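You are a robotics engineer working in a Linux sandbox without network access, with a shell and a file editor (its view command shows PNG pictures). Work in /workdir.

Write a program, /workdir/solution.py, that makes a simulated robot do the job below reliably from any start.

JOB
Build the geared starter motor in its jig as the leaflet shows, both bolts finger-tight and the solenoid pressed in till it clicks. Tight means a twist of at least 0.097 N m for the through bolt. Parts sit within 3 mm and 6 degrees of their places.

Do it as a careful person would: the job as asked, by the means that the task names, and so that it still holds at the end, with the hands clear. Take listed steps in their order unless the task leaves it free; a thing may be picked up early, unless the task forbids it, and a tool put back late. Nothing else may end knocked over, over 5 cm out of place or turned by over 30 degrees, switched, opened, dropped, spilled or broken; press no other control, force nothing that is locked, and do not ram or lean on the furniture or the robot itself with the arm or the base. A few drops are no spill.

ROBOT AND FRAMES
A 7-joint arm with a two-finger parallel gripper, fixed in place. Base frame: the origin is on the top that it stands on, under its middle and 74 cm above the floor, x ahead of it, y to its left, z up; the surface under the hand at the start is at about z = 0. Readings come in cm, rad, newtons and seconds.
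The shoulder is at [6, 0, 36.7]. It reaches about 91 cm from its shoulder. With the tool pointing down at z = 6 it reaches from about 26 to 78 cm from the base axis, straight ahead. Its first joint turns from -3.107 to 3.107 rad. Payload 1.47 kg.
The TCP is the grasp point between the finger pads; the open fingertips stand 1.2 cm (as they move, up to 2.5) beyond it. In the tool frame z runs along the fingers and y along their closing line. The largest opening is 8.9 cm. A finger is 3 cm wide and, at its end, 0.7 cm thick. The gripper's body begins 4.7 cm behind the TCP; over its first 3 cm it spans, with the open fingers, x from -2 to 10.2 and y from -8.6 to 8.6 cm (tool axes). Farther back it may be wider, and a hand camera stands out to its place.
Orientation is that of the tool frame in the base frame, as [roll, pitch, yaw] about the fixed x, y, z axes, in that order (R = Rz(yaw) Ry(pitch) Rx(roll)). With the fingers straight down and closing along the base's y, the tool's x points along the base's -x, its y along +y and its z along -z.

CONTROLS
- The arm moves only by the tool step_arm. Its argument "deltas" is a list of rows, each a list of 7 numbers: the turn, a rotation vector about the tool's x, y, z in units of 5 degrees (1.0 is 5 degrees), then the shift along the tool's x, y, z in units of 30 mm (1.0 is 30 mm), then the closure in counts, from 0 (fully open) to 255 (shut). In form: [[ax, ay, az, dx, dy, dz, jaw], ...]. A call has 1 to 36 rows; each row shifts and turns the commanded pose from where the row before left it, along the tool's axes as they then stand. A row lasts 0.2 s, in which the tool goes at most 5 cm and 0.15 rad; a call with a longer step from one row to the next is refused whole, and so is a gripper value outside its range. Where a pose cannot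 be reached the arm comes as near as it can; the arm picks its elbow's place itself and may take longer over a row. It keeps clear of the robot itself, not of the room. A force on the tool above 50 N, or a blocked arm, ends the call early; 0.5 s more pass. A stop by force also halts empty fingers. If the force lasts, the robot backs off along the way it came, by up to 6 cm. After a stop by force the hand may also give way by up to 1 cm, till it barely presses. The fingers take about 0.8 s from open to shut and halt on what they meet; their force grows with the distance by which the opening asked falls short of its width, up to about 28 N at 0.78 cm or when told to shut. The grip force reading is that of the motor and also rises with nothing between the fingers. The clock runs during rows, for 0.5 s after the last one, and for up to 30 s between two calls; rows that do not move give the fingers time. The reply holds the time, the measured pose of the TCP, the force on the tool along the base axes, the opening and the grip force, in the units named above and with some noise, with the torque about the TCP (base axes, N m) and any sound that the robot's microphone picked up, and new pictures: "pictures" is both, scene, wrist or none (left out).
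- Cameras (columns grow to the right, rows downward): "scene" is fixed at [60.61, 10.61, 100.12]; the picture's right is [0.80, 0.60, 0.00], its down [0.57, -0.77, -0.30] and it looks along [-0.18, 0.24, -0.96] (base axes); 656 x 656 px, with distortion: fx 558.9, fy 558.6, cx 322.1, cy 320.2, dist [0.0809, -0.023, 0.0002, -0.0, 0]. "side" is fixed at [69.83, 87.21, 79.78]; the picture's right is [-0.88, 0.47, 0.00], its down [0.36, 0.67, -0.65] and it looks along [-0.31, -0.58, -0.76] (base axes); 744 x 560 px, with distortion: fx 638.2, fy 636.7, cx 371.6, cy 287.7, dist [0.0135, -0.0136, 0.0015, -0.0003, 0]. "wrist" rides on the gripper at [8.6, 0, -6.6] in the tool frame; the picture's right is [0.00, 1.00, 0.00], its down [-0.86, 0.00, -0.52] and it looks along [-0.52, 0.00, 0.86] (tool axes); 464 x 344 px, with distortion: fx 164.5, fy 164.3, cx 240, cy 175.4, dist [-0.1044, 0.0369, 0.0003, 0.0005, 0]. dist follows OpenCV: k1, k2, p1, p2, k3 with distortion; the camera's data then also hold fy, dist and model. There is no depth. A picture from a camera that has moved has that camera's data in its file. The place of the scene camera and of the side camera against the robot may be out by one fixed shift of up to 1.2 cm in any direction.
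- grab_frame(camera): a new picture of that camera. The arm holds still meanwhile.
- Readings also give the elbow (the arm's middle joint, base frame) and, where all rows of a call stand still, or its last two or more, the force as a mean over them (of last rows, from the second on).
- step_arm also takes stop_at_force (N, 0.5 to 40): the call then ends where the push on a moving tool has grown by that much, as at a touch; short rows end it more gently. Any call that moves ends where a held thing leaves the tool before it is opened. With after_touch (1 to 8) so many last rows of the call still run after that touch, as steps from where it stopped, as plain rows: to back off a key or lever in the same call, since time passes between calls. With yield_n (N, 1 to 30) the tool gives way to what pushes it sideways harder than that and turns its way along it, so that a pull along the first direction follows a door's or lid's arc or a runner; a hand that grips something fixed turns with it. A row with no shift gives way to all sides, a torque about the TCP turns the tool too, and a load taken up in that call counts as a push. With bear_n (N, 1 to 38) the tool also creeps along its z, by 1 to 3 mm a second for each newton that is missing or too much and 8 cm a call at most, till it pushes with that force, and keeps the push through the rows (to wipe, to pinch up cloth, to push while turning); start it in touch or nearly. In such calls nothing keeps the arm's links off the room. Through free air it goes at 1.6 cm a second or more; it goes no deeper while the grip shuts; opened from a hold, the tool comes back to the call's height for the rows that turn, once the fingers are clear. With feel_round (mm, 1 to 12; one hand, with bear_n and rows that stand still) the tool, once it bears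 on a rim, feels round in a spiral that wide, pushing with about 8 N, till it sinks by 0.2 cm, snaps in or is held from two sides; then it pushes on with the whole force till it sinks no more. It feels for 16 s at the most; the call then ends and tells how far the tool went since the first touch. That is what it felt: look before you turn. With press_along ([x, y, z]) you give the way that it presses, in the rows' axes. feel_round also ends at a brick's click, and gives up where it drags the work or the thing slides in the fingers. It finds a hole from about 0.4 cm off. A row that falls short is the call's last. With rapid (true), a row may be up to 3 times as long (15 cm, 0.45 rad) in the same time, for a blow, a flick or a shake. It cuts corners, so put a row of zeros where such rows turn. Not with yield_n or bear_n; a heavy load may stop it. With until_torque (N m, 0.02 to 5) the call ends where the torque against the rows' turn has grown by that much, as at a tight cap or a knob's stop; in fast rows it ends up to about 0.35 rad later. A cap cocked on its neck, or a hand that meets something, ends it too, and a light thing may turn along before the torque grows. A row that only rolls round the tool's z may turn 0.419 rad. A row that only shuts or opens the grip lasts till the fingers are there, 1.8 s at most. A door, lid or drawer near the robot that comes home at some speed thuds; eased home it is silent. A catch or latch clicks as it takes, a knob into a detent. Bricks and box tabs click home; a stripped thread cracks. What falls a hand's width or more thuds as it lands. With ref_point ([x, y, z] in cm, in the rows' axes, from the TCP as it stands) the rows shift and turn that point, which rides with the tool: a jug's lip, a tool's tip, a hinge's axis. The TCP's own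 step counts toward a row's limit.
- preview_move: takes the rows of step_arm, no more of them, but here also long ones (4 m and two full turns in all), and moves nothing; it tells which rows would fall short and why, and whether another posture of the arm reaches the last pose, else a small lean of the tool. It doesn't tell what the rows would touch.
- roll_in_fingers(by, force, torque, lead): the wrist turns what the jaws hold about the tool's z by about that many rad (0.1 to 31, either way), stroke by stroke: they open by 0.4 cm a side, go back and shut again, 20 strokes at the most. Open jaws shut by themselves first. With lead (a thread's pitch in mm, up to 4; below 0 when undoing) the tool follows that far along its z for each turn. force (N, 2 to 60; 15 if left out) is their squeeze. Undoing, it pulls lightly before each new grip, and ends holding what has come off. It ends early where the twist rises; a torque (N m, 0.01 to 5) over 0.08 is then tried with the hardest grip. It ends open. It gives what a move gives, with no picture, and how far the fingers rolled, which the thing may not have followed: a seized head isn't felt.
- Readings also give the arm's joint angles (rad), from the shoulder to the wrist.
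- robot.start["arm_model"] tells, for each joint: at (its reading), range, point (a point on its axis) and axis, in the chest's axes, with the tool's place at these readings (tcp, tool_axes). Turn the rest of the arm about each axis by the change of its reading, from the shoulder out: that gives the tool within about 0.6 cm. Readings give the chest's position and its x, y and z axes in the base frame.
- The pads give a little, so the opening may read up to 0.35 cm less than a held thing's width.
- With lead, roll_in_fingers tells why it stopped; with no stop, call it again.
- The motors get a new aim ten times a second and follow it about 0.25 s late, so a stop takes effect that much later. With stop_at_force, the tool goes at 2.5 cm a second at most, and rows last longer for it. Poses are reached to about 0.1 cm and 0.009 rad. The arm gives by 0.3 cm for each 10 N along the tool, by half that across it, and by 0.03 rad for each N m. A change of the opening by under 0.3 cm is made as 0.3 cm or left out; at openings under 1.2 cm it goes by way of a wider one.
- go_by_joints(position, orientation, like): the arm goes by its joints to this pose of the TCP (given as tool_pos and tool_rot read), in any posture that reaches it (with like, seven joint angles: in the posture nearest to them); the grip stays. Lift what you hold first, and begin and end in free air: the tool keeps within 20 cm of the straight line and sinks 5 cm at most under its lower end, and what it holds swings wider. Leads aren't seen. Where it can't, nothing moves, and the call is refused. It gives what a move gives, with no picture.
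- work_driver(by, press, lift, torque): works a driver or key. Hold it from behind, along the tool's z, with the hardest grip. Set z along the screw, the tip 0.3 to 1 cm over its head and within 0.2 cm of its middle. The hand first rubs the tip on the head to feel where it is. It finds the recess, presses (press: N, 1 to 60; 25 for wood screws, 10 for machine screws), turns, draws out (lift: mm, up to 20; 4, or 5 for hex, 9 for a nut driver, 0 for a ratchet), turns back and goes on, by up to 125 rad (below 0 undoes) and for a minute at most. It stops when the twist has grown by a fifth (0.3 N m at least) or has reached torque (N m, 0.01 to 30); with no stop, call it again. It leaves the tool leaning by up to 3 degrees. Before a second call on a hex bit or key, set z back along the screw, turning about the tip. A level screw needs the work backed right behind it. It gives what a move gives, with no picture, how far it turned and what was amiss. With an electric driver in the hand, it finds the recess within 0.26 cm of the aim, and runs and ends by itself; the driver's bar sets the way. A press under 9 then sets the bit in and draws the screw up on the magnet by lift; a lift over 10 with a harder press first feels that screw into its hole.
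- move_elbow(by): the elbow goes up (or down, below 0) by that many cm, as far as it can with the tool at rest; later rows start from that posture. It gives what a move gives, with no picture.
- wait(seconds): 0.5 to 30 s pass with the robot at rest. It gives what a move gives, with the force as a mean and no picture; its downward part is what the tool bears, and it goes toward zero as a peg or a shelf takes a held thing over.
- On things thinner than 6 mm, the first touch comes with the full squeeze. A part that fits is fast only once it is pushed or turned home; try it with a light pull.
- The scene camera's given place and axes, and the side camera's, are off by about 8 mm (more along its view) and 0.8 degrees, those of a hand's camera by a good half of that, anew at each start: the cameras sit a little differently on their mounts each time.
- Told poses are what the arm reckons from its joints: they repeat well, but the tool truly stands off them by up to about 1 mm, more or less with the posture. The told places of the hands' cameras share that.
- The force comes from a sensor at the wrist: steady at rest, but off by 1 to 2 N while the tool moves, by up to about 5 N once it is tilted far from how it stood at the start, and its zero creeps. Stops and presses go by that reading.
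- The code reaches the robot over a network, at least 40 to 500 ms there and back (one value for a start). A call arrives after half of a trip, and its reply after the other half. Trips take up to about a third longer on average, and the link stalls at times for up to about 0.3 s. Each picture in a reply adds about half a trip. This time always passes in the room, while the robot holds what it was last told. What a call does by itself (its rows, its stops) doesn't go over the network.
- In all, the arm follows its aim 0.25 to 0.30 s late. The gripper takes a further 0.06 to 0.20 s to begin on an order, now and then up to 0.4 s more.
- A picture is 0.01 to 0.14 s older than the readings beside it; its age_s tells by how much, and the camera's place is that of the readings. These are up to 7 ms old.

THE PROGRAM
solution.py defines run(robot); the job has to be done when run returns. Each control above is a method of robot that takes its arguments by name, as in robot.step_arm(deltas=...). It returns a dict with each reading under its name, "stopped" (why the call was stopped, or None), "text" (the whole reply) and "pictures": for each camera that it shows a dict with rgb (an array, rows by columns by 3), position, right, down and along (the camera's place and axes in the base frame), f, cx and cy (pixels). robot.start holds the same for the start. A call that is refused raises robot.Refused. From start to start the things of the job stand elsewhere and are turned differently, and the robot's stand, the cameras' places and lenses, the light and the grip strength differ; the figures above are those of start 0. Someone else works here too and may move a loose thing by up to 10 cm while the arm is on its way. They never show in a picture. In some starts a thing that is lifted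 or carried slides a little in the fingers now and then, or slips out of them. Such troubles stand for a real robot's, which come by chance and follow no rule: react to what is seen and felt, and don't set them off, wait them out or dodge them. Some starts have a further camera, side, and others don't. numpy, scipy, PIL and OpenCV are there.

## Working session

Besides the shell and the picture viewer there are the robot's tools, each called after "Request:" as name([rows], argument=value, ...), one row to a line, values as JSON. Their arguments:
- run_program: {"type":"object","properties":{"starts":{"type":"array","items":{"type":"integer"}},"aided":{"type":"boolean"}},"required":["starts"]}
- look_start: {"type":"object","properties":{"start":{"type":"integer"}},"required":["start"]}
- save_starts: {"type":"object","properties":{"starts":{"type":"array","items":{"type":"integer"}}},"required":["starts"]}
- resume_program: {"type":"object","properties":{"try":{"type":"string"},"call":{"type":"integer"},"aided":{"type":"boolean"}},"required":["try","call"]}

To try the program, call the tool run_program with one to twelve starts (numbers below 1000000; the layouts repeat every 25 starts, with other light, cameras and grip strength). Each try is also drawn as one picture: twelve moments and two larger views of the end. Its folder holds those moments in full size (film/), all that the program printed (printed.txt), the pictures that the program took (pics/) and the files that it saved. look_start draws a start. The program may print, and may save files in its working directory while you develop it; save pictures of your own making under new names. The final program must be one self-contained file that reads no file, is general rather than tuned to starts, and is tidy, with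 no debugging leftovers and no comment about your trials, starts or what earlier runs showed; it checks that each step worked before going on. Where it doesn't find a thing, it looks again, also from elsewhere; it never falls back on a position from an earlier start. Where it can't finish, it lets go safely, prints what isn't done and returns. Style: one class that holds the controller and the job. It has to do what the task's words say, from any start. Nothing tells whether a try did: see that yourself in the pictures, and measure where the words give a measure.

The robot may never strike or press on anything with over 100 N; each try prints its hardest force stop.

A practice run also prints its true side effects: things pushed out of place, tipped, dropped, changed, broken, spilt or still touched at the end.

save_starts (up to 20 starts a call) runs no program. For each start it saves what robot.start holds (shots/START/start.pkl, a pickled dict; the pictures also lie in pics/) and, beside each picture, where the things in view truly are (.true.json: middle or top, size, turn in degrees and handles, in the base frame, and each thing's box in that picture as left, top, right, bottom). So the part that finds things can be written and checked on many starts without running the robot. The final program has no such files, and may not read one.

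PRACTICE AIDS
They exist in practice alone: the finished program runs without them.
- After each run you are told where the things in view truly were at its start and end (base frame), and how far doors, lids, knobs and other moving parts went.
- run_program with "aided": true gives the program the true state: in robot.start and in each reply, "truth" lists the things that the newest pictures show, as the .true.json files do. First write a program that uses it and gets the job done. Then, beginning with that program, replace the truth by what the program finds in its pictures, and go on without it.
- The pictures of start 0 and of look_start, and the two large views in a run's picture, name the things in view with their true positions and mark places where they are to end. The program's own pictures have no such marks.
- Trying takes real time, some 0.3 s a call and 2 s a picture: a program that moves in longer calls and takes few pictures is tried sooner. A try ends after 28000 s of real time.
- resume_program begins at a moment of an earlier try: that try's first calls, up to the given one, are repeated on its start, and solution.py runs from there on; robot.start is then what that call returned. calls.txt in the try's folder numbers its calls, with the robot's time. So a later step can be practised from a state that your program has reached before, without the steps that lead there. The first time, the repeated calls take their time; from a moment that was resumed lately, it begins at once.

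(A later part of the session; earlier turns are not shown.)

```bash
cd /workdir && cat src/2_job.py
```

```text
# -------------------------------------------------------------------------------- arm

SHOULDER = np.array([6.0, 0.0, 36.7])
CAMERA = np.array([8.6, 0.0, -6.6])
UPPER_ARM, FOREARM, ARM_RADIUS = 29.8, 35.1, 6.0
WIDEST = 8.88
ROLL_LIMIT = 2.7
GIVE = 0.015  # cm for each newton across the tool


def azimuth(point):
    return np.arctan2(point[1] - SHOULDER[1], point[0] - SHOULDER[0])


def jaw_for(opening):
    return int(np.clip(round((WIDEST - opening) / 0.03497), 0, 255))


def pointing_down(point, yaw, lean=0.0):
    """A tool pose with its x along yaw, leaning about the fingers' closing line."""
    return shift(*point) @ turn(z=yaw) @ turn(x=np.pi) @ turn(y=lean)


def polar(tool):
    """Azimuth, radius and height of the tool round the first joint, its yaw and its lean."""
    point = tool[:3, 3]
    local = turn(z=-azimuth(point)) @ tool
    lean = swing(-UP, local[:3, 2])
    return np.r_[azimuth(point), np.linalg.norm(point[:2] - SHOULDER[:2]), point[2],
                 yaw_of(turn(*-lean) @ local), lean]


def from_polar(values):
    return (shift(*SHOULDER[:2]) @ turn(z=values[0]) @ shift(values[1], 0, values[2])
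            @ turn(*values[4:]) @ pointing_down((0, 0, 0), values[3]))


def wrist_of(tool):
    inward = unit(apply(inverse(tool), SHOULDER) * (1, 1, 0))
    return apply(tool, 7.6 * inward - 24.7 * UP)


def forearm_of(tool):
    """Points along the forearm from the wrist on, with the elbow up."""
    inward = apply(turn(*swing(-UP, tool[:3, 2])), -heading(azimuth(tool[:3, 3])))
    wrist = apply(tool, -24.7 * UP) + 7.6 * inward
    back, span = unit(SHOULDER - wrist), np.linalg.norm(SHOULDER - wrist)
    angle = np.arccos(min((span ** 2 + FOREARM ** 2 - UPPER_ARM ** 2) / (2 * span * FOREARM), 1))
    return wrist + np.outer(np.arange(0, 25, 6), apply(turn(*angle * unit(np.cross(back, UP))), back))


def roll_of(tool):
    """How far the last joint is turned from its middle, with the elbow up."""
    x, y, _ = apply(inverse(tool), SHOULDER)
    return max(abs(np.arctan2(y, -x)), abs(polar(tool)[3]))


def reachable(tool):
    return 14.0 < np.linalg.norm(wrist_of(tool) - SHOULDER) < 64.3 and roll_of(tool) < ROLL_LIMIT


def roll_cost(tool):
    roll = roll_of(tool)
    return 0.1 * roll + max(roll - 1.9, 0)


def raised(pose, by):
    return shift(z=by) @ pose


def ways_out(tool):
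    """The directions in which the fingers slide off a part: nearly straight up, or lengthwise."""
    return [unit(UP - tool[2, 1] * tool[:3, 1]), -tool[:3, 2]]


def room_over_bench(hand, tool):
    """The hand's gap to the bench; the fingertips may come far nearer than the rest."""
    heights = apply(tool, hand.points)[:, 2]
    return min(10 * heights.min() - 0.5, heights[hand.points[:, 2] < -2.5].min() - 0.5)


def room_for(hand, tool, things, limit):
    """The least gap round the hand and the forearm in a pose of the tool, up to a limit."""
    room = room_over_bench(hand, tool)
    if room < 0:
        return room
    forearm, furniture = forearm_of(tool), [thing for thing in things if thing.model is not STAND]
    return min(room, room_round([Thing(hand, tool)], things, limit), forearm[0, 2] - ARM_RADIUS,
               clearance(forearm, furniture, limit + ARM_RADIUS) - ARM_RADIUS)


# -------------------------------------------------------------------------------- job

# folds: the turns by which a part is the same in its place (0: round)
# width, flats: its width between the fingers, and the directions in which they may close
# tips, offset: the fingertips' height over its foot, and its place along the fingers' width
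# seat, lead: the height of its foot in the jig, and from how far over that it is guided
Part = namedtuple('Part', 'name model folds width flats tips offset seat lead fallen')
# For a part that has fallen over:
# waist, ends: a grip across it (height, width) and one along it (height, width, depth)
# tilt, rights: the tilt at which it lies, and the tilt from which it comes to stand by itself
# slides: from how far over its seat it slides in by itself
Fallen = namedtuple('Fallen', 'waist ends tilt rights slides')
SQUARE, HEXAGON, ROUND = (np.arange(n) * 2 * np.pi / n for n in (4, 6, 24))
PARTS = {part.name: part for part in (
    Part('drive shaft', SHAFT, 3, 4.3, None, 5.25, 0.0, 1.0, 5.0,
         Fallen((5.6, 4.3), (5.6, 0.75, -1.7), 1.31, 0.0, 2.0)),
    *[Part(f'planet gear {n}', PLANET, 0, 1.6, None, 0.2, offset, 7.0, 1.0,
           Fallen((0.5, 1.6), (0.5, 1.0, 0.45), np.pi / 2, 0.7, 0.0))
      for n, offset in ((1, 0.0), (2, 0.7), (3, 0.7))],
    Part('ring gear', RING, 0, 5.35, None, 0.7, 0.0, DECK, 2.0,
         Fallen((1.2, 5.35), (1.2, 2.4, -1.2), np.pi / 2, 0.8, 0.0)),
    Part('gear shield', SHIELD, 0, 2.2, None, 0.58, 0.0, 8.1, 0.3,
         Fallen((0.28, 5.35), None, np.pi, 1.4, 0.0)),
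    Part('armature', ARMATURE, 0, 2.2, None, 7.0, 0.0, 7.0, 2.5,
         Fallen((5.0, 4.0), (5.45, 6.1, -0.58), np.pi / 2, 0.0, 0.0)),
    Part('field casing', CASING, 0, 6.2, None, 5.8, 0.0, DECK, 10.8,
         Fallen((4.5, 6.2), (4.1, 8.2, -1.8), np.pi / 2, 0.3, 0.0)),
    Part('brush plate', BRUSH_PLATE, 4, 4.8, SQUARE, 0.48, 0.0, 14.2, 2.6,
         Fallen((0.15, 6.15), None, np.pi, 1.37, 0.0)),
    Part('end cover', COVER, 2, 2.2, None, 2.25, 0.0, 14.5, 2.3,
         Fallen((0.9, 6.2), None, np.pi, 1.3, 0.0)),
    *[Part(f'through bolt {n}', BOLT, 0, 1.2, HEXAGON, 11.75, 0.0, 5.6, 11.0,
           Fallen((9.7, 0.6), (12.03, 1.15, -0.38), 1.53, 0.0, 6.0)) for n in (1, 2)],
    Part('solenoid', SOLENOID, 2, 4.0, None, 4.0, -0.4, 4.8, 1.2,
         Fallen((3.8, 4.0), (3.95, 4.9, -1.05), np.pi / 2, 0.06, 0.0)))}
MOTOR = [part for part in PARTS.values() if part.model is not SOLENOID]
BOLTS = [part for part in MOTOR if part.model is BOLT]
ON_BENCH = [PARTS[name] for name in ('end cover', 'brush plate', 'gear shield', 'field casing',
                                     'ring gear', 'drive shaft', 'planet gear 3')]
TALLEST = PARTS['field casing']  # the hand goes down nowhere without knowing where it stands
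LEEWAY = model(disc(13.1, 0, height_of(TALLEST.model), DARK))  # where someone may have moved it
IN_RACKS = [(ARMATURE, (16.96, 5.32, 2.7)), (SOLENOID, (16.96, -10.28, 4.1)),
            (BOLT, (26.46, 2.22, 0.0)), (BOLT, (26.46, -4.18, 0.0))]
BENCH = (-41, -27.5), (46, 18)
PLATE_TOP = 0.8
TRAVEL_HEIGHT = 9.8  # over any part that stands on the bench
CARRY_HEIGHT = 4.0  # over all of them but the tallest
BOLT_SINKS = 0.35
THREAD_LENGTH = 0.6
PITCH_MM = 1.0
ADVANCE = PITCH_MM / 10 / (2 * np.pi)
TIGHT_TORQUE = 0.16
LEAST_TORQUE = 0.12
PROBES = [*(0.09 * heading(SQUARE + 0.4)), *(0.2 * heading(HEXAGON)), *(0.37 * heading(ROUND[1::3]))]

# score: how sure it is; over 1 once the hand's camera has seen the part there
Sighting = namedtuple('Sighting', 'model pose score')
# tool: the tool's pose in the part's frame; pivot: the height on the part that is pinched
# way: the direction from which the hand comes
Grip = namedtuple('Grip', 'tool width opening pivot usual cost way', defaults=[UP])
# short: how far over that pose the part is let go
Goal = namedtuple('Goal', 'pose short')


def period_of(part):
    """The turn after which a part looks the same; 0 if it is round."""
    count = part.folds or (0 if part.flats is None else len(part.flats))
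    return 2 * np.pi / count if count else 0.0


def lie_of(part, pose):
    """How far a part is tilted from standing; the gears stand either way up."""
    tilt = tilt_of(pose)
    return min(tilt, np.pi - tilt) if part.model is PLANET or part.model is RING else tilt


def through_cover(part, seat, pose):
    """Whether a part is a bolt that is well into its hole in the end cover."""
    x, y, z = apply(inverse(pose) @ seat, part.lead * UP)
    return part.model is BOLT and np.hypot(x, y) < 1.1 and 2.0 < z < 12.0 and tilt_of(pose) < 0.4


def in_seat(part, seat, pose):
    """Whether a part is in its seat. A bolt may stand beside its thread: turning draws it in."""
    error = inverse(seat) @ pose
    if part.model is BOLT:
        aside, high = apart(seat, pose), error[2, 3]
        return through_cover(part, seat, pose) and high < 0.7 and aside < (1.15 if high > 0.1 else 0.7)
    off = np.linalg.norm(middle_of(Thing(part.model, pose)) - middle_of(Thing(part.model, seat)))
    spin = wrap(yaw_of(error), period_of(part)) if part.folds else 0.0
    return off < 0.3 and lie_of(part, error) < 0.08 and abs(spin) < 0.08


def usual_grips(part):
    """The grips from over a part that stands. Leaning fingers take it with their lower corner."""
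    yaws = SQUARE[1::2] if part.model is SOLENOID else ROUND if part.flats is None else part.flats
    ways = [(lean, part.offset, 0.0) for lean in np.radians([0, 6, -6])]
    ways += [(side * np.radians(degrees), -side * min(1.35, 0.9 + degrees / 80), 0.0)
             for degrees in (12, 18, 24, 30, 35, 40, 45, 50, 56) for side in (1, -1)]
    ways += [(0.0, along, 1.5) for along in (1.25, -1.25) if part.model is PLANET]
    for (lean, along, extra), yaw in itertools.product(ways, yaws):
        height = part.tips + abs(np.sin(lean)) * (1.5 + np.sign(lean) * along)
        tool = pointing_down(height * UP, yaw, lean) @ shift(-along, 0, -fingertip(part.width))
        yield Grip(tool, part.width, part.width + 1.6, part.tips + 0.4, True, 3 * abs(lean) + extra)


def other_grips(part, pose):
    """The grips across a part's waist and on its ends, from all sides that face up.
    The cheapest share the lean evenly between taking the part and holding it upright."""
    up, (waist, ends, *_) = pose[2, :3], part.fallen
    level = np.arctan2(up[1], up[0])
    pads = [(0, 1.2), (0, 0.75), (0.7, 0.8), (0, 0.4), (1.1, 0.45), (1.3, 0.25)]
    if part.model is PLANET and lie_of(part, pose) < 0.1:
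        # Close by a wall it can only be nipped with the upper corner of fingers that lean away.
        pads += [(-0.8, 0.1), (-1.2, 0.1), (-0.8, -0.05), (-1.2, -0.12)]
    ways = [(turn(z=yaw), *waist, pads) for yaw in (SQUARE[::2] if part.model is COVER else level + ROUND)]
    if ends:
        ways += [(turn(z=level) @ turn(x=angle), *ends[:2], [(0, ends[2]), (0.9, ends[2])])
                 for angle in SQUARE[1::2]]
    for (frame, height, width, places), lean in itertools.product(ways, np.arange(64) * np.pi / 32):
        centred = shift(z=height) @ frame @ pointing_down((0, 0, 0), 0, lean)
        x, y, z = up @ centred[:3, :3]
        if z > -0.48 or abs(y) > 0.45:
            continue
        cost = np.arccos(min(-z, 1)) ** 2 + lie_of(part, centred @ turn(x=np.pi)) ** 2 + 2 * abs(y)
        for (rank, (along, depth)), spare in itertools.product(enumerate(places), (1.6, 0.8)):
            tool = centred @ shift(along * np.copysign(1, x), 0, depth - fingertip(width))
            yield Grip(tool, width, min(width + spare, WIDEST), height, False, cost + rank / 5 + 3 - spare)


def squared(part, grip, in_hand):
    """A part's pose in the tool frame once the closing fingers have centred and aligned it."""
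    pinch, axis = apply(in_hand, grip.pivot * UP), in_hand[:3, 2]
    aligned = unit(axis * ((0, 1, 0) if abs(axis[1]) > 0.7 else (1, 0, 1)))
    in_hand = shift(y=-pinch[1]) @ turn_about(pinch, swing(axis, aligned)) @ in_hand
    if grip.usual and part.flats is not None:
        return in_hand @ turn(z=wrap(yaw_of(inverse(in_hand)), period_of(part)))
    return in_hand


class Trouble(Exception):
    """A step did not work."""


class StarterBuilder:
    """Moves the arm, keeps track of the things on the bench and does the job."""

    def __init__(self, robot):
        self.robot = robot
        self.jaw = 0
        self.mount = np.eye(4)
        self.jig = None
        self.fixed = [Thing(STAND, np.eye(4))]
        self.loose = []
        self.built = {}
        self.hints = []
        self.tried_grasps = []
        self.first_pictures = {}
        self.held = self.hold = self.in_hand = self.taken_from = None
        self.knocked = self.tight = self.clicked = False
        self.note(robot.start)

    # ---- moving

    def note(self, reply, aim=None):
        """Takes in a reply. Rows count from the pose last asked for, which the arm only meets
        to within its joints' steps, so that pose is kept up from the rows and the readings."""
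        self.reply = reply
        self.tool = shift(*reply['tool_pos'])
        self.tool[:3, :3] = Rotation.from_euler('xyz', reply['tool_rot']).as_matrix()
        self.opening = reply['grip_width']
        self.clicked |= any(sound in str(reply.get('heard')) for sound in ('snap', 'click'))
        if aim is None or np.linalg.norm(self.tool[:3, 3] - aim[:3, 3]) > 0.25:
            self.aim, self.free_moves = self.tool, 0
        elif aim is not self.aim:
            self.free_moves += 1
            self.aim = between(aim, self.tool, max(1 / self.free_moves, 0.25))
        return reply

    def still(self, count=1, **options):
        reply = self.robot.step_arm(deltas=[[0, 0, 0, 0, 0, 0, self.jaw]] * count, **options)
        return self.note(reply, None if 'bear_n' in options else self.aim)

    def follow(self, path, speed=18.0, **options):
        """Goes through the poses in straight lines. Returns whether it got to the end."""
        poses = [self.aim]
        for pose in path:
            last = poses[-1]
            count = int(max(np.linalg.norm(pose[:3, 3] - last[:3, 3]) / (0.2 * speed),
                            np.linalg.norm(spin_of(inverse(last) @ pose)) / 0.14)) + 1
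            poses += [between(last, pose, (i + 1) / count) for i in range(count)]
        while len(poses) > 1:
            leg, poses = [self.aim] + poses[1:37], poses[36:]
            steps = [inverse(a) @ b for a, b in zip(leg, leg[1:])]
            rows = [[*(np.degrees(spin_of(step)) / 5).tolist(), *(step[:3, 3] / 3).tolist(), self.jaw]
                    for step in steps]
            reply = self.robot.step_arm(deltas=rows, **options)
            self.note(reply, None if reply['stopped'] else leg[-1])
            if reply['stopped'] or 'out of reach' in reply['text']:
                return False
        return True

    def route(self, goal):
        """Poses that lead over everything known to stand on the bench, up to over the goal.
        An upright part is kept low on the way, so that it has not far to fall."""
        start, end = polar(self.tool), polar(goal)
        change = end - start
        length = np.hypot(change[0] * max(start[1], end[1]), change[1])
        spin = abs(change[0] + change[3]) + np.linalg.norm(change[4:])
        if length < 0.6 and spin < 0.08:
            return []
        movers, things = self.movers(), self.things('held') + self.hints
        path = [from_polar(values) for values in
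                np.linspace(start, end, int(max(length / 3, spin / 0.13)) + 2)]
        floor, least = TRAVEL_HEIGHT, np.linspace(start[2], end[2], len(path))
        if self.held and self.hold.usual:
            floor, least[1:-1] = max(CARRY_HEIGHT, TRAVEL_HEIGHT * np.linalg.norm(start[4:])), 0
< truncated lines 311-987 >
...elf.see_carrier(view), entry)
        elif part.model is BOLT:
            cover = self.see_built(view, PARTS['end cover'])
            if cover.score < 0.55:
                self.strike_off(PARTS['end cover'])
                raise Trouble('the end cover has moved')
            entry = apply(cover.pose @ inverse(self.built['end cover']), entry + part.lead * UP)
        return self.jig @ shift(*(entry - seat[:3, 3])[:2]) @ seat

    def tool_for(self, pose, up=0.0):
        """The tool's pose that has the held part so far over a pose."""
        return raised(pose, up) @ inverse(self.in_hand)

    def lower(self, entry, home, lead, end, enough, slack=0.0):
        """Lowers the held part till it bears. Where it is stopped before it is low enough, it
        looks whether it has slid and tries a little to each side. Returns whether it is down."""
        def gap():
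            return (self.tool @ self.in_hand)[2, 3] - home[2, 3]

        way = [(entry, lead + 0.4), (entry, lead - 0.55), (home, lead - 0.8), (home, end)]
        probes, lowest, aside, centre = [], np.inf, np.zeros(3), np.zeros(3)
        while True:
            self.follow([shift(*aside) @ self.tool_for(pose, up) for pose, up in way if up < gap()],
                        1.1, stop_at_force=8)
            if gap() >= enough and len(probes) % 6 == 0 and self.held.model is not BOLT:
                with suppress(Trouble):
                    self.see_held(self.look())
            self.check_grip()
            if gap() < lowest - 0.35:
                probes, lowest, centre = PROBES[:4 if gap() < enough + slack else None], gap(), aside
            if gap() < enough or not probes:
                return gap() < enough + slack
            aside = centre + probes.pop(0)
            start = self.tool_for(entry if gap() > lead - 0.55 else home, gap() + 0.3)
            self.follow([raised(self.aim, 0.3), shift(*aside) @ start], 2.0, stop_at_force=20)

    def let_go(self):
        """Opens the fingers a little and draws them up off the part."""
        thing = Thing(self.held.model, self.tool @ self.in_hand)
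        self.grip(max(self.opening, 1.2) + 0.8)
        if not self.hold.usual:
            self.still(8)
        self.held = None
        self.hint_at(*thing)
        low = apply(self.tool, fingertip(self.opening) * UP)[2] - 1.5 * abs(self.tool[2, 0])
        self.rise(max(points_of([thing])[:, 2].max() - low, 0) + 2.0)

    def bring_over_seat(self, part):
        """Returns where the held part is to go, and that pose in line with its way in."""
        seat, pose = self.seat_of(part), self.tool @ self.in_hand
        if self.threaded(part, pose):
            yaw = yaw_of(inverse(self.jig) @ pose)
            seat = seat @ turn(z=yaw - wrap(yaw, period_of(part)) if part.folds else yaw)
            self.follow([self.tool_for(self.jig @ seat, pose[2, 3] - part.seat)], 0.5, stop_at_force=12)
            return Goal(seat, 0.0), self.jig @ seat
        for _ in range(4):
            goal = self.plan_place(part, self.hold, self.in_hand, self.things('held'))
            if goal is None:
                raise Trouble(f'the {part.name} cannot be put in as it is held')
            self.travel(self.tool_for(self.jig @ goal.pose, part.lead + 2.0))
            entry = self.line_up(part, goal.pose)
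            over = self.tool_for(entry, part.lead + 0.6)
            if apart(over, self.tool) < 0.6 and np.linalg.norm(spin_of(inverse(over) @ self.tool)) < 0.06:
                break
        self.follow([over], 4.0)
        return goal, entry

    def place(self, part):
        goal, entry = self.bring_over_seat(part)
        if part.model is BOLT:
            # Once it is well into the cover it is let go in any case, as it would lift the cover.
            end, enough = max(goal.short, BOLT_SINKS), part.lead - 2.0
        else:
            end, enough = goal.short or -0.5, goal.short + 0.15
        # A part that has slid along the camera's line of sight seems higher than it is.
        slack = 0.4 if part.lead > 0.9 else 0.15
        if not self.lower(entry, self.jig @ goal.pose, part.lead, end, enough, slack):
            raise Trouble(f'the {part.name} does not go into its seat')
        self.let_go()
        self.built[part.name] = goal.pose
        self.check_seated(part, self.look() if self.hold.usual else None)
        self.hint_at(part.model)

    def check_seated(self, part, view=None):
        """Strikes a part off those in the jig unless it is seen in its seat."""
        seat = self.built[part.name]
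        if view is None:
            view = self.look_at(apply(self.jig @ seat, height_of(part.model) * UP), 0.0, 5.0) or self.look()
        with suppress(Trouble):
            self.see_jig(view)
        fit = self.see_built(view, part)
        if (fit.score < 0.45 or not in_seat(part, seat, fit.pose)
                or part.model is BOLT and not self.stands_straight(part)):
            self.strike_off(part)
            raise Trouble(f'the {part.name} does not sit in its place')

    def strike_off(self, part):
        self.hints.append(Thing(part.model, self.jig @ self.built.pop(part.name)))

    def stands_straight(self, bolt):
        """Whether a bolt's shank is seen to run into its thread, from two sides."""
        for side in (0.9, -0.9):
            seat = self.jig @ self.built[bolt.name]
            x, y = (seat - self.jig)[:2, 3]
            yaw = wrap(np.arctan2(y, x) + side - azimuth(seat[:3, 3]))
            view = self.look_at(apply(seat, height_of(BOLT) * UP), np.clip(yaw, -2.2, 2.2), 5.0)
            if view is not None and self.shank_in_view(view, bolt) < 0.6:
                return False
        return True

    def shank_in_view(self, view, bolt):
        """How much of a seated bolt's lower shank has its colour, or is hidden."""
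        with suppress(Trouble):
            self.see_jig(view)
        eye = view.pose[:3, 3]
        shank = apply(self.jig @ self.built[bolt.name], np.outer(np.arange(0.8, 3.0, 0.2), UP))
        cover = cast(self.things(bolt.name), eye, unit(shank - eye), 0.2)[0]
        hidden = cover < np.linalg.norm(shank - eye, axis=1)
        return np.mean(hidden | (sample(view.maps[GOLD], project(view, shank)[None])[0] > 0.3))

    def set_down(self, part):
        """Puts the held part on a free spot, upright if it can."""
        with suppress(Trouble):
            self.see_held(self.look())
        self.check_grip()
        things = self.things('held')
        spots, goal = self.free_spots(things), None
        for tilt in (0.0, part.fallen.tilt):
            goal = goal or self.plan_rest(part, self.hold, self.in_hand, things, spots, tilt)
        if goal is None:
            raise Trouble(f'there is no room for the {part.name}')
        self.travel(self.tool_for(goal.pose, 7.0))
        if self.follow([self.tool_for(goal.pose, goal.short + 0.6)], 2.5, stop_at_force=5):
            self.follow([self.tool_for(goal.pose, goal.short or -0.4)], 0.5, stop_at_force=3)
        self.check_grip()
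        self.let_go()

    def put_back(self, part):
        self.travel(self.tool_for(self.taken_from, 7.0))
        if not self.lower(self.taken_from, self.taken_from, 6.0, -0.5, 0.8):
            raise Trouble(f'the {part.name} does not go back')
        self.let_go()

    def recover(self):
        """Gets the hand empty and up after a step that did not work."""
        part, ways = self.held, [self.put_back, self.set_down]
        if self.holding() and self.threaded(part, self.tool @ self.in_hand):
            self.let_go()
        for put_away in ways[::-1] if part and part.fallen.rights else ways:
            if self.holding():
                self.follow([raised(self.aim, 1.0)], 2.0)
                with suppress(Trouble):
                    put_away(part)
        if self.holding():
            self.follow([raised(self.aim, -self.tool[2, 3])], 2.5, stop_at_force=4)
            self.let_go()
        elif self.held:
            self.hint_at(part.model, self.taken_from, self.jig @ self.seat_of(part))
            self.held, self.knocked = None, apart(self.tool, self.jig) < 15
        if self.jaw == 255:
            self.grip(self.opening + 1.0)
        with suppress(Trouble):
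            self.rise(max(1.0, 20 - self.tool[2, 3]))

    def advance(self, part):
        """Takes the next step towards having the part in the jig. Returns False if one is lost."""
        for wanted in (part, TALLEST):
            if self.missing(wanted) > 0:
                return self.search(wanted)
        last = PARTS[list(self.built)[-1]] if self.built else None
        knocked, self.knocked = self.knocked, False
        if knocked and last and not any(last.model is shape for shape in (SHAFT, PLANET, BOLT)):
            self.check_seated(last)
        if self.pick(part):
            self.place(part)
        else:
            self.set_down(part)
        return True

    def put_in(self, parts):
        """Works on the first of the parts that is not in the jig, till all are."""
        steps = Counter()
        while todo := [part for part in parts if part.name not in self.built]:
            part = todo[0]
            if steps[part.name] > 14:
                raise Trouble(f'the {part.name} could not be put in')
            steps[part.name] += 1
            try:
                if not self.advance(part):
                    steps[part.name] += 7
            except (Trouble, self.robot.Refused) as trouble:
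                print(f'Trying again, as {trouble}.')
                self.recover()

    def persist(self, step, *arguments):
        """Takes a step, up to five times where it does not work."""
        for _ in range(4):
            try:
                return step(*arguments)
            except (Trouble, self.robot.Refused) as trouble:
                print(f'Trying again, as {trouble}.')
                self.recover()
        return step(*arguments)

    # ---- fastening

    def reach_for(self, part, opening, height, yaws):
        """Brings the open fingers, pointing straight down, to a height on a part in the jig."""
        def over(pose, up):
            tools = [pointing_down(apply(pose, (height + up) * UP), yaw_of(pose) + yaw)
                     @ shift(z=-fingertip(opening)) for yaw in yaws]
            return min(tools, key=lambda tool: abs(polar(tool)[3]))

        self.jaw = jaw_for(opening)
        self.travel(over(self.jig @ self.built[part.name], 2.8))
        view = self.look()
        self.see_jig(view)
        fit = self.see_built(view, part)
        if fit.score < 0.35:
            self.strike_off(part)
            raise Trouble(f'the {part.name} is not seen in its place')
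        x, y, z = self.built[part.name][:3, 3]
        if fit.pose[2, 3] > z + 0.3:
            z = fit.pose[2, 3]
            self.built[part.name] = shift(x, y, min(z, part.seat))
        pose = self.jig @ shift(x, y, z) @ turn(z=yaw_of(fit.pose))
        self.travel(over(pose, 2.0))
        if not self.follow([over(pose, 0.0)], 2.5, stop_at_force=6):
            raise Trouble(f'the fingers met something at the {part.name}')

    def screw(self, bolt, angle):
        """Turns a bolt in by an angle at the most. Returns the twist that stopped it, or 0."""
        self.reach_for(bolt, bolt.width + 1.2, bolt.tips + 0.1, HEXAGON)
        turned, why = 0.0, None
        while turned < angle - 0.2 and not why:
            reply = self.note(self.robot.roll_in_fingers(
                by=min(angle - turned, 17.0), force=40 if angle < 7 else 15, torque=TIGHT_TORQUE,
                lead=PITCH_MM))
            turned, why = turned + max(reply['fingers rolled'], 0.5), reply['stopped']
        self.jaw = jaw_for(bolt.width + 1.2)
        self.rise(3.0)
        self.built[bolt.name] = raised(self.built[bolt.name], -ADVANCE * min(turned, self.turn_left(bolt)))
        if 'nothing' in (why or ''):
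            self.check_seated(bolt)
        about = re.search(r'about ([\d.]+) N m', why or '')
        return float(about[1]) if about else TIGHT_TORQUE * ('torque asked for' in (why or ''))

    def turn_left(self, bolt):
        return (self.built[bolt.name][2, 3] - bolt.seat + THREAD_LENGTH) / ADVANCE

    def tighten(self, bolt, tries):
        """Returns whether the bolt took the twist with its head down on the cover."""
        return any(self.screw(bolt, max(self.turn_left(bolt), 4.0) + 2.5) >= LEAST_TORQUE
                   and self.turn_left(bolt) < 6 for _ in range(tries))

    def tighten_bolts(self):
        """Runs both bolts down before either is tight, as one alone would cock the cover, and
        goes over them a second time, as each shifts the load on the other."""
        self.put_in(MOTOR)
        self.check_seated(PARTS['end cover'])
        self.screw(BOLTS[1], self.turn_left(BOLTS[1]) - 4.0)
        for bolt in BOLTS:
            if not self.tighten(bolt, 5):
                self.strike_off(bolt)
                raise Trouble(f'{bolt.name} does not get tight')
        for bolt in BOLTS:
            self.tighten(bolt, 2)

    def press_home(self, part):
        """Presses on the solenoid with the fingertips, harder and harder, till it clicks."""
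        self.put_in([part])
        if self.clicked:
            return
        self.reach_for(part, 1.3, height_of(part.model) + 0.4, SQUARE[1::2])
        start = self.aim
        self.follow([raised(start, -1.8)], 1.0, stop_at_force=5)
        for _ in range(14):
            if self.clicked or np.linalg.norm(self.reply['wrist_force']) > 43:
                break
            # The arm bends outward under the load, which each step takes back.
            back = (start - self.tool)[:2, 3] + GIVE * np.array(self.reply['wrist_force'][:2])
            self.follow([shift(*np.clip(0.8 * back, -0.15, 0.15), -0.18) @ self.aim], 1.5)
        self.rise(start[2, 3] + 3.0 - self.aim[2, 3])
        if not self.clicked:
            raise Trouble(f'the {part.name} did not click')
        self.check_seated(part, self.look())

    def build(self):
        self.find_jig()
        self.persist(self.calibrate_hand_camera)
        self.put_in(MOTOR)
        self.persist(self.tighten_bolts)
        self.tight, self.clicked = True, False
        self.persist(self.press_home, PARTS['solenoid'])
        self.park()

    def work(self):
        """Does the job, or as much of it as can be done."""
        try:
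            self.build()
            print('The starter motor is built.')
        except (Trouble, self.robot.Refused) as trouble:
            with suppress(Trouble, self.robot.Refused):
                self.recover()
                self.rise(10.0)
            left = [f'the {name} is not in its place' for name in PARTS if name not in self.built]
            left += ['the bolts are not tight'] * (not self.tight)
            left += ['the solenoid is not pressed in'] * (not (self.tight and self.clicked))
            print(f'Stopped, as {trouble}. Not done: {"; ".join(left)}.')


def run(robot):
    StarterBuilder(robot).work()
```

```bash
cd /workdir && sed -n 305,660p src/2_job.py
```

```text
        movers, things = self.movers(), self.things('held') + self.hints
        path = [from_polar(values) for values in
                np.linspace(start, end, int(max(length / 3, spin / 0.13)) + 2)]
        floor, least = TRAVEL_HEIGHT, np.linspace(start[2], end[2], len(path))
        if self.held and self.hold.usual:
            floor, least[1:-1] = max(CARRY_HEIGHT, TRAVEL_HEIGHT * np.linalg.norm(start[4:])), 0
            things += [Thing(LEEWAY, shift(*seen.pose[:2, 3]))
                       for seen in self.loose if seen.model is TALLEST.model]
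        heights = np.array([self.free_height(pose, movers, things, floor) for pose in path])
        heights = np.max([heights, np.r_[heights[1:], 0], np.r_[0, heights[:-1]], least], 0)
        heights = np.minimum(np.maximum.accumulate(heights), np.maximum.accumulate(heights[::-1])[::-1])
        return [raised(pose, height - pose[2, 3]) for pose, height in zip(path, heights)]

    def travel(self, goal, tries=2):
        """Goes to a pose. Where the arm gets in its own way, it reaches out and lifts its elbow."""
        path = self.route(goal) + [goal]
        for leg in np.array_split(path, len(path) // (10 * tries) + 1):
            if self.follow(leg, 8.0 if self.held else 18.0):
                self.keep_elbow_up()
                continue
            if not self.reply['stopped']:
                angle, _, height, *turns = polar(self.tool)
                self.follow(self.route(from_polar([angle, 44, height + 2, *turns])))
                self.keep_elbow_up(0.0)
                if tries > 1:
                    return self.travel(goal, tries - 1)
            raise Trouble('the arm was stopped on its way')

    def rise(self, by):
        goal = raised(self.aim, by)
        if not any(self.follow([raised(self.aim, 0.5), goal], 5.0) for _ in range(3)):
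            raise Trouble('the hand does not come up')

    def keep_elbow_up(self, slack=0.4):
        along = unit(wrist_of(self.tool) - SHOULDER)
        aside, elbow = unit(np.cross(UP, along)), self.reply['elbow'] - SHOULDER
        if abs(np.arctan2(elbow @ aside, elbow @ np.cross(along, aside))) > slack:
            with suppress(self.robot.Refused):
                self.note(self.robot.move_elbow(by=30), self.aim.copy())

    @staticmethod
    def free_height(tool, movers, things, floor):
        def carried():
            return [Thing(shape, tool @ pose) for shape, pose in movers]

        tool = raised(tool, floor - points_of(carried())[:, 2].min())
        while tool[2, 3] < 40 and room_round(carried(), things, 1.6) < 1.5:
            tool = raised(tool, 1.0)
        return tool[2, 3]

    def movers(self):
        """The hand and what it holds, in the tool frame."""
        hand = [Thing(hand_model(self.opening), np.eye(4))]
        return hand + [Thing(self.held.model, self.in_hand)] if self.held else hand

    def grip(self, opening):
        self.jaw = jaw_for(opening)
        self.still(2)

    def unwind(self):
        """Takes up the plain posture, high over the jig."""
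        angle = float(azimuth(self.jig[:3, 3]))
        pose = from_polar([angle, 39, 34, 0, 0, 0, 0])
        self.travel(pose)
        with suppress(self.robot.Refused):
            self.note(self.robot.go_by_joints(
                position=pose[:3, 3].tolist(), like=[angle, 0, 0, 2.2, 0, 1, 0],
                orientation=Rotation.from_matrix(pose[:3, :3]).as_euler('xyz').tolist()))

    # ---- seeing

    def things(self, *but):
        """Everything known on the bench and in the hand, but for those named or given."""
        things = {name: Thing(PARTS[name].model, self.jig @ pose) for name, pose in self.built.items()}
        if self.jig is not None:
            things['jig'] = Thing(JIG, self.jig)
        if self.held:
            things['held'] = Thing(self.held.model, self.tool @ self.in_hand)
        names = [item for item in but if isinstance(item, str)]
        return (self.fixed + [thing for name, thing in things.items() if name not in names]
                + [Thing(*seen[:2]) for seen in self.loose if all(seen is not item for item in but)])

    def forget(self, sighting):
        self.loose = [seen for seen in self.loose if seen is not sighting]

    def hint_at(self, shape, *poses):
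        """Notes where a part of that kind, whose place is not known, may be."""
        self.hints = [hint for hint in self.hints if hint.model is not shape]
        self.hints += [Thing(shape, pose) for pose in poses]

    def look(self):
        picture = self.still(pictures='wrist')['pictures']['wrist']
        fingers = Thing(Model(hand_prisms(self.opening), None, None), self.tool)
        return make_view(picture, self.mount, [fingers])

    def look_at(self, point, yaw, distance=10.0):
        """A view of a point from as near as the open hand safely gets; None if it gets nowhere."""
        hand, things, outward = hand_model(WIDEST), self.things() + self.hints, azimuth(point)
        for further in range(0, 25, 3):
            for lean in (0.0, 0.25, -0.25, 0.5, 0.75):
                pose = (turn_about(point, lean * heading(outward - np.pi / 2))
                        @ pointing_down(point + (distance + further) * UP, outward + yaw))
                if (pose[2, 3] > TRAVEL_HEIGHT + 1 and reachable(pose) and reachable(raised(pose, 6))
                        and room_for(hand, pose, things, 3.0) > 2.5):
                    self.jaw = 0
                    with suppress(Trouble):
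                        self.travel(pose)
                        return self.look()
                    return None
        return None

    def overview(self, camera='scene'):
        return make_view(self.robot.grab_frame(camera=camera)['pictures'][camera])

    @staticmethod
    def spot_jig(view, poses, radius):
        best = Fit(None, 0.68)
        end_for_end = turn_about(JIG.prisms[1].centre, np.pi * UP)
        for rough in colour_search(view, JIG, poses, radius, count=2):
            for pose in (rough.pose, rough.pose @ end_for_end):
                pose = scan_level(view, Thing(JIG, pose), [], 1.0)
                fit = fit_pose([view], Thing(JIG, pose), [], [2, 2, 2, 0, 0, 0.2], (6, 4, 3, 2, 1.5, 1.5))
                if rough.score > 0.4 and fit.score > best.score:
                    best = fit
        return best.pose

    def find_jig(self):
        """Finds the jig with the scene camera, swinging the arm aside if it is in the way."""
        self.follow([raised(self.tool, max(0, 36 - self.tool[2, 3]))])
        poses = [shift(30, 0) @ turn(z=a) @ shift(0, 1.8) for a in np.arange(36) * np.pi / 18]
        for angle in (None, -0.9, 0.9, 0.0):
            if angle is not None:
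                self.travel(from_polar([angle, 28, 38, 0, 0, 0, 0]))
            self.jig = self.spot_jig(self.overview(), poses, 65)
            if self.jig is not None:
                self.jig[2, 3] = 0
                return
        raise Trouble('the jig was not found')

    def calibrate_hand_camera(self):
        """Looks at the jig from all round to learn how the hand's camera sits on its mount."""
        def over_jig(yaw, height, back):
            yaw += azimuth(self.jig[:3, 3])
            return pointing_down(apply(self.jig, (0, -2, height)) - back * heading(yaw), yaw)

        self.unwind()
        self.park()
        self.first_pictures = {camera: self.overview(camera).image
                               for camera in self.robot.start['pictures'] if camera != 'wrist'}
        view = self.aligned_overview()
        self.fixed[1:] = [Thing(RACKS, self.jig), self.find_leaflet(view)]
        self.loose = [Sighting(shape, self.jig @ shift(*place), 0.9) for shape, place in IN_RACKS]
        self.survey(view, self.bench_centres())
        views, hand = [], hand_model(self.opening)
        for yaw, height, back in ((2.1, 22, 2), (2.1, 13, 5), (0.7, 13, 0), (0, 22, 6),
                                  (-0.7, 13, 5), (-2.1, 13, 0), (-2.1, 22, 6)):
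            pose = over_jig(yaw, height, back)
            while pose[2, 3] < 36 and room_round([Thing(hand, pose)], self.things(), 4.0) < 3.5:
                pose = raised(pose, 1.0)
            self.travel(pose)
            view = self.look()
            seen = self.spot_jig(view, [self.jig], 5)
            if seen is not None:
                views.append((view, seen))
        if len(views) < 4:
            raise Trouble('the hand camera does not see the jig')
        self.mount, jig, error = calibrate(views, self.jig, [])
        if error > 0.6:
            raise Trouble('the views of the jig do not agree')
        correction = jig @ inverse(self.jig)
        self.jig = jig
        self.outward = azimuth(jig[:3, 3]) - yaw_of(jig)
        self.loose = [seen._replace(pose=correction @ seen.pose) for seen in self.loose]
        self.fixed[1:] = [Thing(shape, correction @ pose) for shape, pose in self.fixed[1:]]

    def park(self, aside=0.0):
        """Draws the arm back out of the scene camera's view of the bench."""
        self.travel(from_polar([azimuth(self.jig[:3, 3]) + aside, 24, 38, 0, 0, 0, 0]))

    def aligned_overview(self, camera='scene'):
        """A picture from a fixed camera, whose place is corrected by where it shows the jig."""
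        view = self.overview(camera)
        seen = self.spot_jig(view, [self.jig], 5)
        return view if seen is None else view._replace(pose=self.jig @ inverse(seen) @ view.pose)

    def find_leaflet(self, view):
        poses = [self.jig @ shift(0, 16) @ turn(z=a) @ turn(x=LEAFLET_SLOPE)
                 for a in np.radians(np.arange(-24, 25, 4))]
        pose = colour_search(view, LEAFLET, poses, 18)[0].pose
        line = np.arange(-2, 2.1, 0.25)
        turns = [turn_about(pose[:3, 3], (0, 0, a)) for a in np.arange(-0.16, 0.16, 0.01)]
        moves = [shift(x, y) @ spin for spin in turns for x in line for y in line]
        return Thing(LEAFLET, edge_scan(view, Thing(LEAFLET, pose), [], moves))

    def candidates(self, view, part, pose, radius, others, count):
        """Places round a pose where the view seems to show the part standing, the likeliest first."""
        period = period_of(part)
        poses = [pose @ turn(z=a) for a in np.arange(0, max(period, 0.1), 0.27)]
        found = []
        for rough in colour_search(view, part.model, poses, radius, others, count):
            if rough.score < 0.35:
                continue
            if apart(rough.pose, pose) > 3:
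                rough = colour_search(view, part.model, [rough.pose], 3, others)[0]
            foot = rough.pose[:3, 3]
            floor, sight = self.floor_at(foot), foot - view.pose[:3, 3]
            near = shift(*sight * (floor - foot[2]) / sight[2]) @ rough.pose
            fit = self.fit_standing(view, part, near, 0.4, others)
            if fit.score > (0.62 if view.hand else 0.5) and fit.score * rough.score > 0.3:
                found.append(Sighting(part.model, fit.pose, fit.score * rough.score + bool(view.hand)))
        return sorted(found, key=lambda seen: -seen.score)

    @staticmethod
    def fit_standing(view, part, pose, radius, others):
        """Fits a part that stands near a pose, and at its height, to the edges in a view."""
        near, period = scan_level(view, Thing(part.model, pose), others, radius), period_of(part)
        if period:
            near = scan_yaw(view, Thing(part.model, near), others, period)
        fit = fit_pose([view], Thing(part.model, near), others, [1, 1, 0.02, 0, 0, 0.3 * bool(period)],
                       (2.5, 1.5, 1.5))
        return Fit(raised(fit.pose, pose[2, 3] - fit.pose[2, 3]), fit.score)

    def on_bench(self, point, margin=0.0):
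        local = apply(inverse(self.jig), point)[:2]
        return (local + margin > BENCH[0]).all() and (local - margin < BENCH[1]).all()

    def floor_at(self, point):
        """The height on which a part comes to rest there: the bench's or that of the jig's plate."""
        plate = JIG.prisms[1]
        local = apply(inverse(self.jig), point) * (1, 1, 0)
        return PLATE_TOP * (local @ plate.planes.T <= plate.reach).all()

    def bench_centres(self):
        """The centres of squares of 22 cm that cover the bench."""
        line = range(-66, 67, 22)
        centres = [self.jig[:3, 3] * (1, 1, 0) + (x, y, 0) for x in line for y in line]
        return [centre for centre in centres if self.on_bench(centre, 12)]

    def missing(self, part):
        """How many parts of that kind are neither in the jig nor known to be anywhere."""
        return (sum(other.model is part.model and other.name not in self.built for other in PARTS.values())
                - sum(seen.model is part.model for seen in self.loose))

    def survey(self, view, centres):
        """Notes the parts that a view shows standing on the bench and that are not known yet."""
        for part in ON_BENCH:
            known = [seen for seen in self.loose if seen.model is part.model]
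            count, others = self.missing(part) + len(known), self.things(*known)
            found = [seen for centre in centres if count for seen in
                     self.candidates(view, part, shift(*centre[:2]), 11.5, others, count + 1)]
            for seen in sorted(found, key=lambda seen: -seen.score):
                foot = seen.pose[:3, 3]
                if count and self.on_bench(foot) and clearance(foot[None] + 0.4 * UP, others) > 0.3:
                    others.append(Thing(*seen[:2]))
                    count -= 1
                    if all(apart(seen.pose, old.pose) > 1.5 for old in known):
                        self.loose.append(seen)

    def confirm(self, view, part, old):
        """Renews a sighting from near by, or drops it if the part is not there."""
        self.forget(old)
        thing, others, period = Thing(*old[:2]), self.things(), period_of(part)
        if self.stands_free(old):
            fit = self.fit_standing(view, part, old.pose, 1.0, others)
            outlined = fit.score > (0.6 if part.model is PLANET else 0.45)
            found = (self.candidates(view, part, old.pose, 2.5, others, 1)
                     or [Sighting(part.model, fit.pose, 1.3)] * outlined)
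            self.loose += found
            if not found:
                self.hint_at(*thing)
            return
        fit = fit_pose([view], thing._replace(pose=scan_level(view, thing, others, 0.2)), others,
                       [0.1, 0.1, 0.02, 0, 0, 0.1 * bool(period or tilt_of(old.pose) > 0.1)])
        if fit.score > 0.35:
            self.loose.append(Sighting(part.model, fit.pose, max(1 + fit.score, old.score)))
        elif old.score > 1 and share_in_view(view, thing, others) < 0.3:
            self.loose.append(old)
        else:
            self.hint_at(*thing)

    @staticmethod
    def stands_free(seen):
        return (any(part.model is seen.model for part in ON_BENCH)
                and seen.pose[2, 3] < PLATE_TOP + 0.1 and tilt_of(seen.pose) < 0.01)

    def review(self, view, centre):
        """Brings what is known of the loose parts round a place up to date."""
        for old in sorted(self.loose, key=lambda seen: -height_of(seen.model)):
            if (self.stands_free(old) and 1 < apart(old.pose, centre) < 14
                    and share_in_view(view, Thing(*old[:2]), self.things(old)) > 0.7):
                self.confirm(view, next(part for part in ON_BENCH if part.model is old.model), old)
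        self.survey(view, [centre[:3, 3]])

    def see_jig(self, view):
        """Takes the jig's pose as it appears from the arm's present posture."""
        fit = fit_pose([view], Thing(JIG, self.jig), self.things('jig'), [0.2, 0.2, 0.2, 0, 0, 0.01])
        if fit.score < 0.5:
            raise Trouble('the jig is not seen in its place')
        self.jig = fit.pose

    def see_built(self, view, part):
        """The pose of a part that is in the jig, in the jig's frame."""
        thing = Thing(part.model, self.jig @ self.built[part.name])
        others = self.things(part.name)
        if part.model is BOLT:
            if sample(view.maps[OCHRE], project(view, apply(thing.pose, [[12.6 * UP]]))) < 0.5:
                return Fit(self.built[part.name], 0.0)
            thing = Thing(BOLT_HEAD, thing.pose)
            thing = thing._replace(pose=edge_scan(view, thing, others, [shift(z=z / 10) for z in range(7)]))
            thing = thing._replace(pose=scan_yaw(view, thing, others, period_of(part)))
        fit = fit_pose([view], thing, others, [0.1, 0.1, 0.2, 0.02, 0.02, 0.1 * bool(period_of(part))],
                       (4, 3, 2, 1.5, 1.5))
        return Fit(inverse(self.jig) @ fit.pose, fit.score)

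    def see_carrier(self, view):
        """The turn of the drive shaft, which spins freely with the planets on it."""
        names = list(self.built)
        shaft = self.built['drive shaft']
        planets = [disc(0.82, 6.0, 7.0, BRASS, at=(inverse(shaft) @ self.built[name])[:2, 3])
                   for name in names[1:]]
        shape, others = model(*SHAFT.prisms, *planets), self.things(*names)
        spun = scan_yaw(view, Thing(shape, self.jig @ shaft @ turn(z=-0.54)), others, 1.1)
        kept, spun = (fit_pose([view], Thing(shape, pose), others, [0.02, 0.02, 0.01, 0, 0, 0.05],
                               (2, 1.5, 1.5)) for pose in (self.jig @ shaft, spun))
        fit = spun if spun.score > max(kept.score + 0.1, 0.72) else kept
        return turn(z=yaw_of(inverse(self.jig @ shaft) @ fit.pose) * (fit.score > 0.55))

    # ---- looking for what is missing

    def traces_of(self, part, view, centres, earlier=None):
        known = [points_of([thing]) for thing in self.things('jig') if thing.model is not RACKS]
        if not view.hand:
            cube = ARM_RADIUS * np.array(list(itertools.product((-1.2, 1.2), repeat=3)))
            known += [np.vstack([cube + self.reply['elbow'], cube + end])
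                      for end in (SHOULDER, wrist_of(self.tool))]
            known.append(apply(self.tool, hand_model(WIDEST).points))
        supports = [thing for thing in self.things() if thing.model is RACKS or thing.model is JIG]
        return traces(view, part.model, centres, known, supports, earlier)[:2]

    def leads(self, part):
        """Points at which a part may be: where it was last, where the fixed cameras show
        something new, and then wherever any camera shows its colours."""
        hints = [middle_of(hint) for hint in self.hints if hint.model is part.model]
        yield from (point for point in hints if np.linalg.norm((point - self.tool[:3, 3])[:2]) < 7)
        centres = sorted(self.bench_centres(), key=lambda centre: np.linalg.norm(centre - self.tool[:3, 3]))
        for aside in (0.0, -0.9, 0.9):
            self.park(aside)
            new, old = [], []
            for camera, earlier in self.first_pictures.items():
                view = self.aligned_overview(camera)
                if camera == 'scene' and not aside:
                    self.fixed[2] = self.find_leaflet(view)
                new += self.traces_of(part, view, centres, earlier)
                old += self.traces_of(part, view, centres)
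            yield from new[:1] + hints + old[:1] + new[1:] + old[1:]
        for centre in centres:
```

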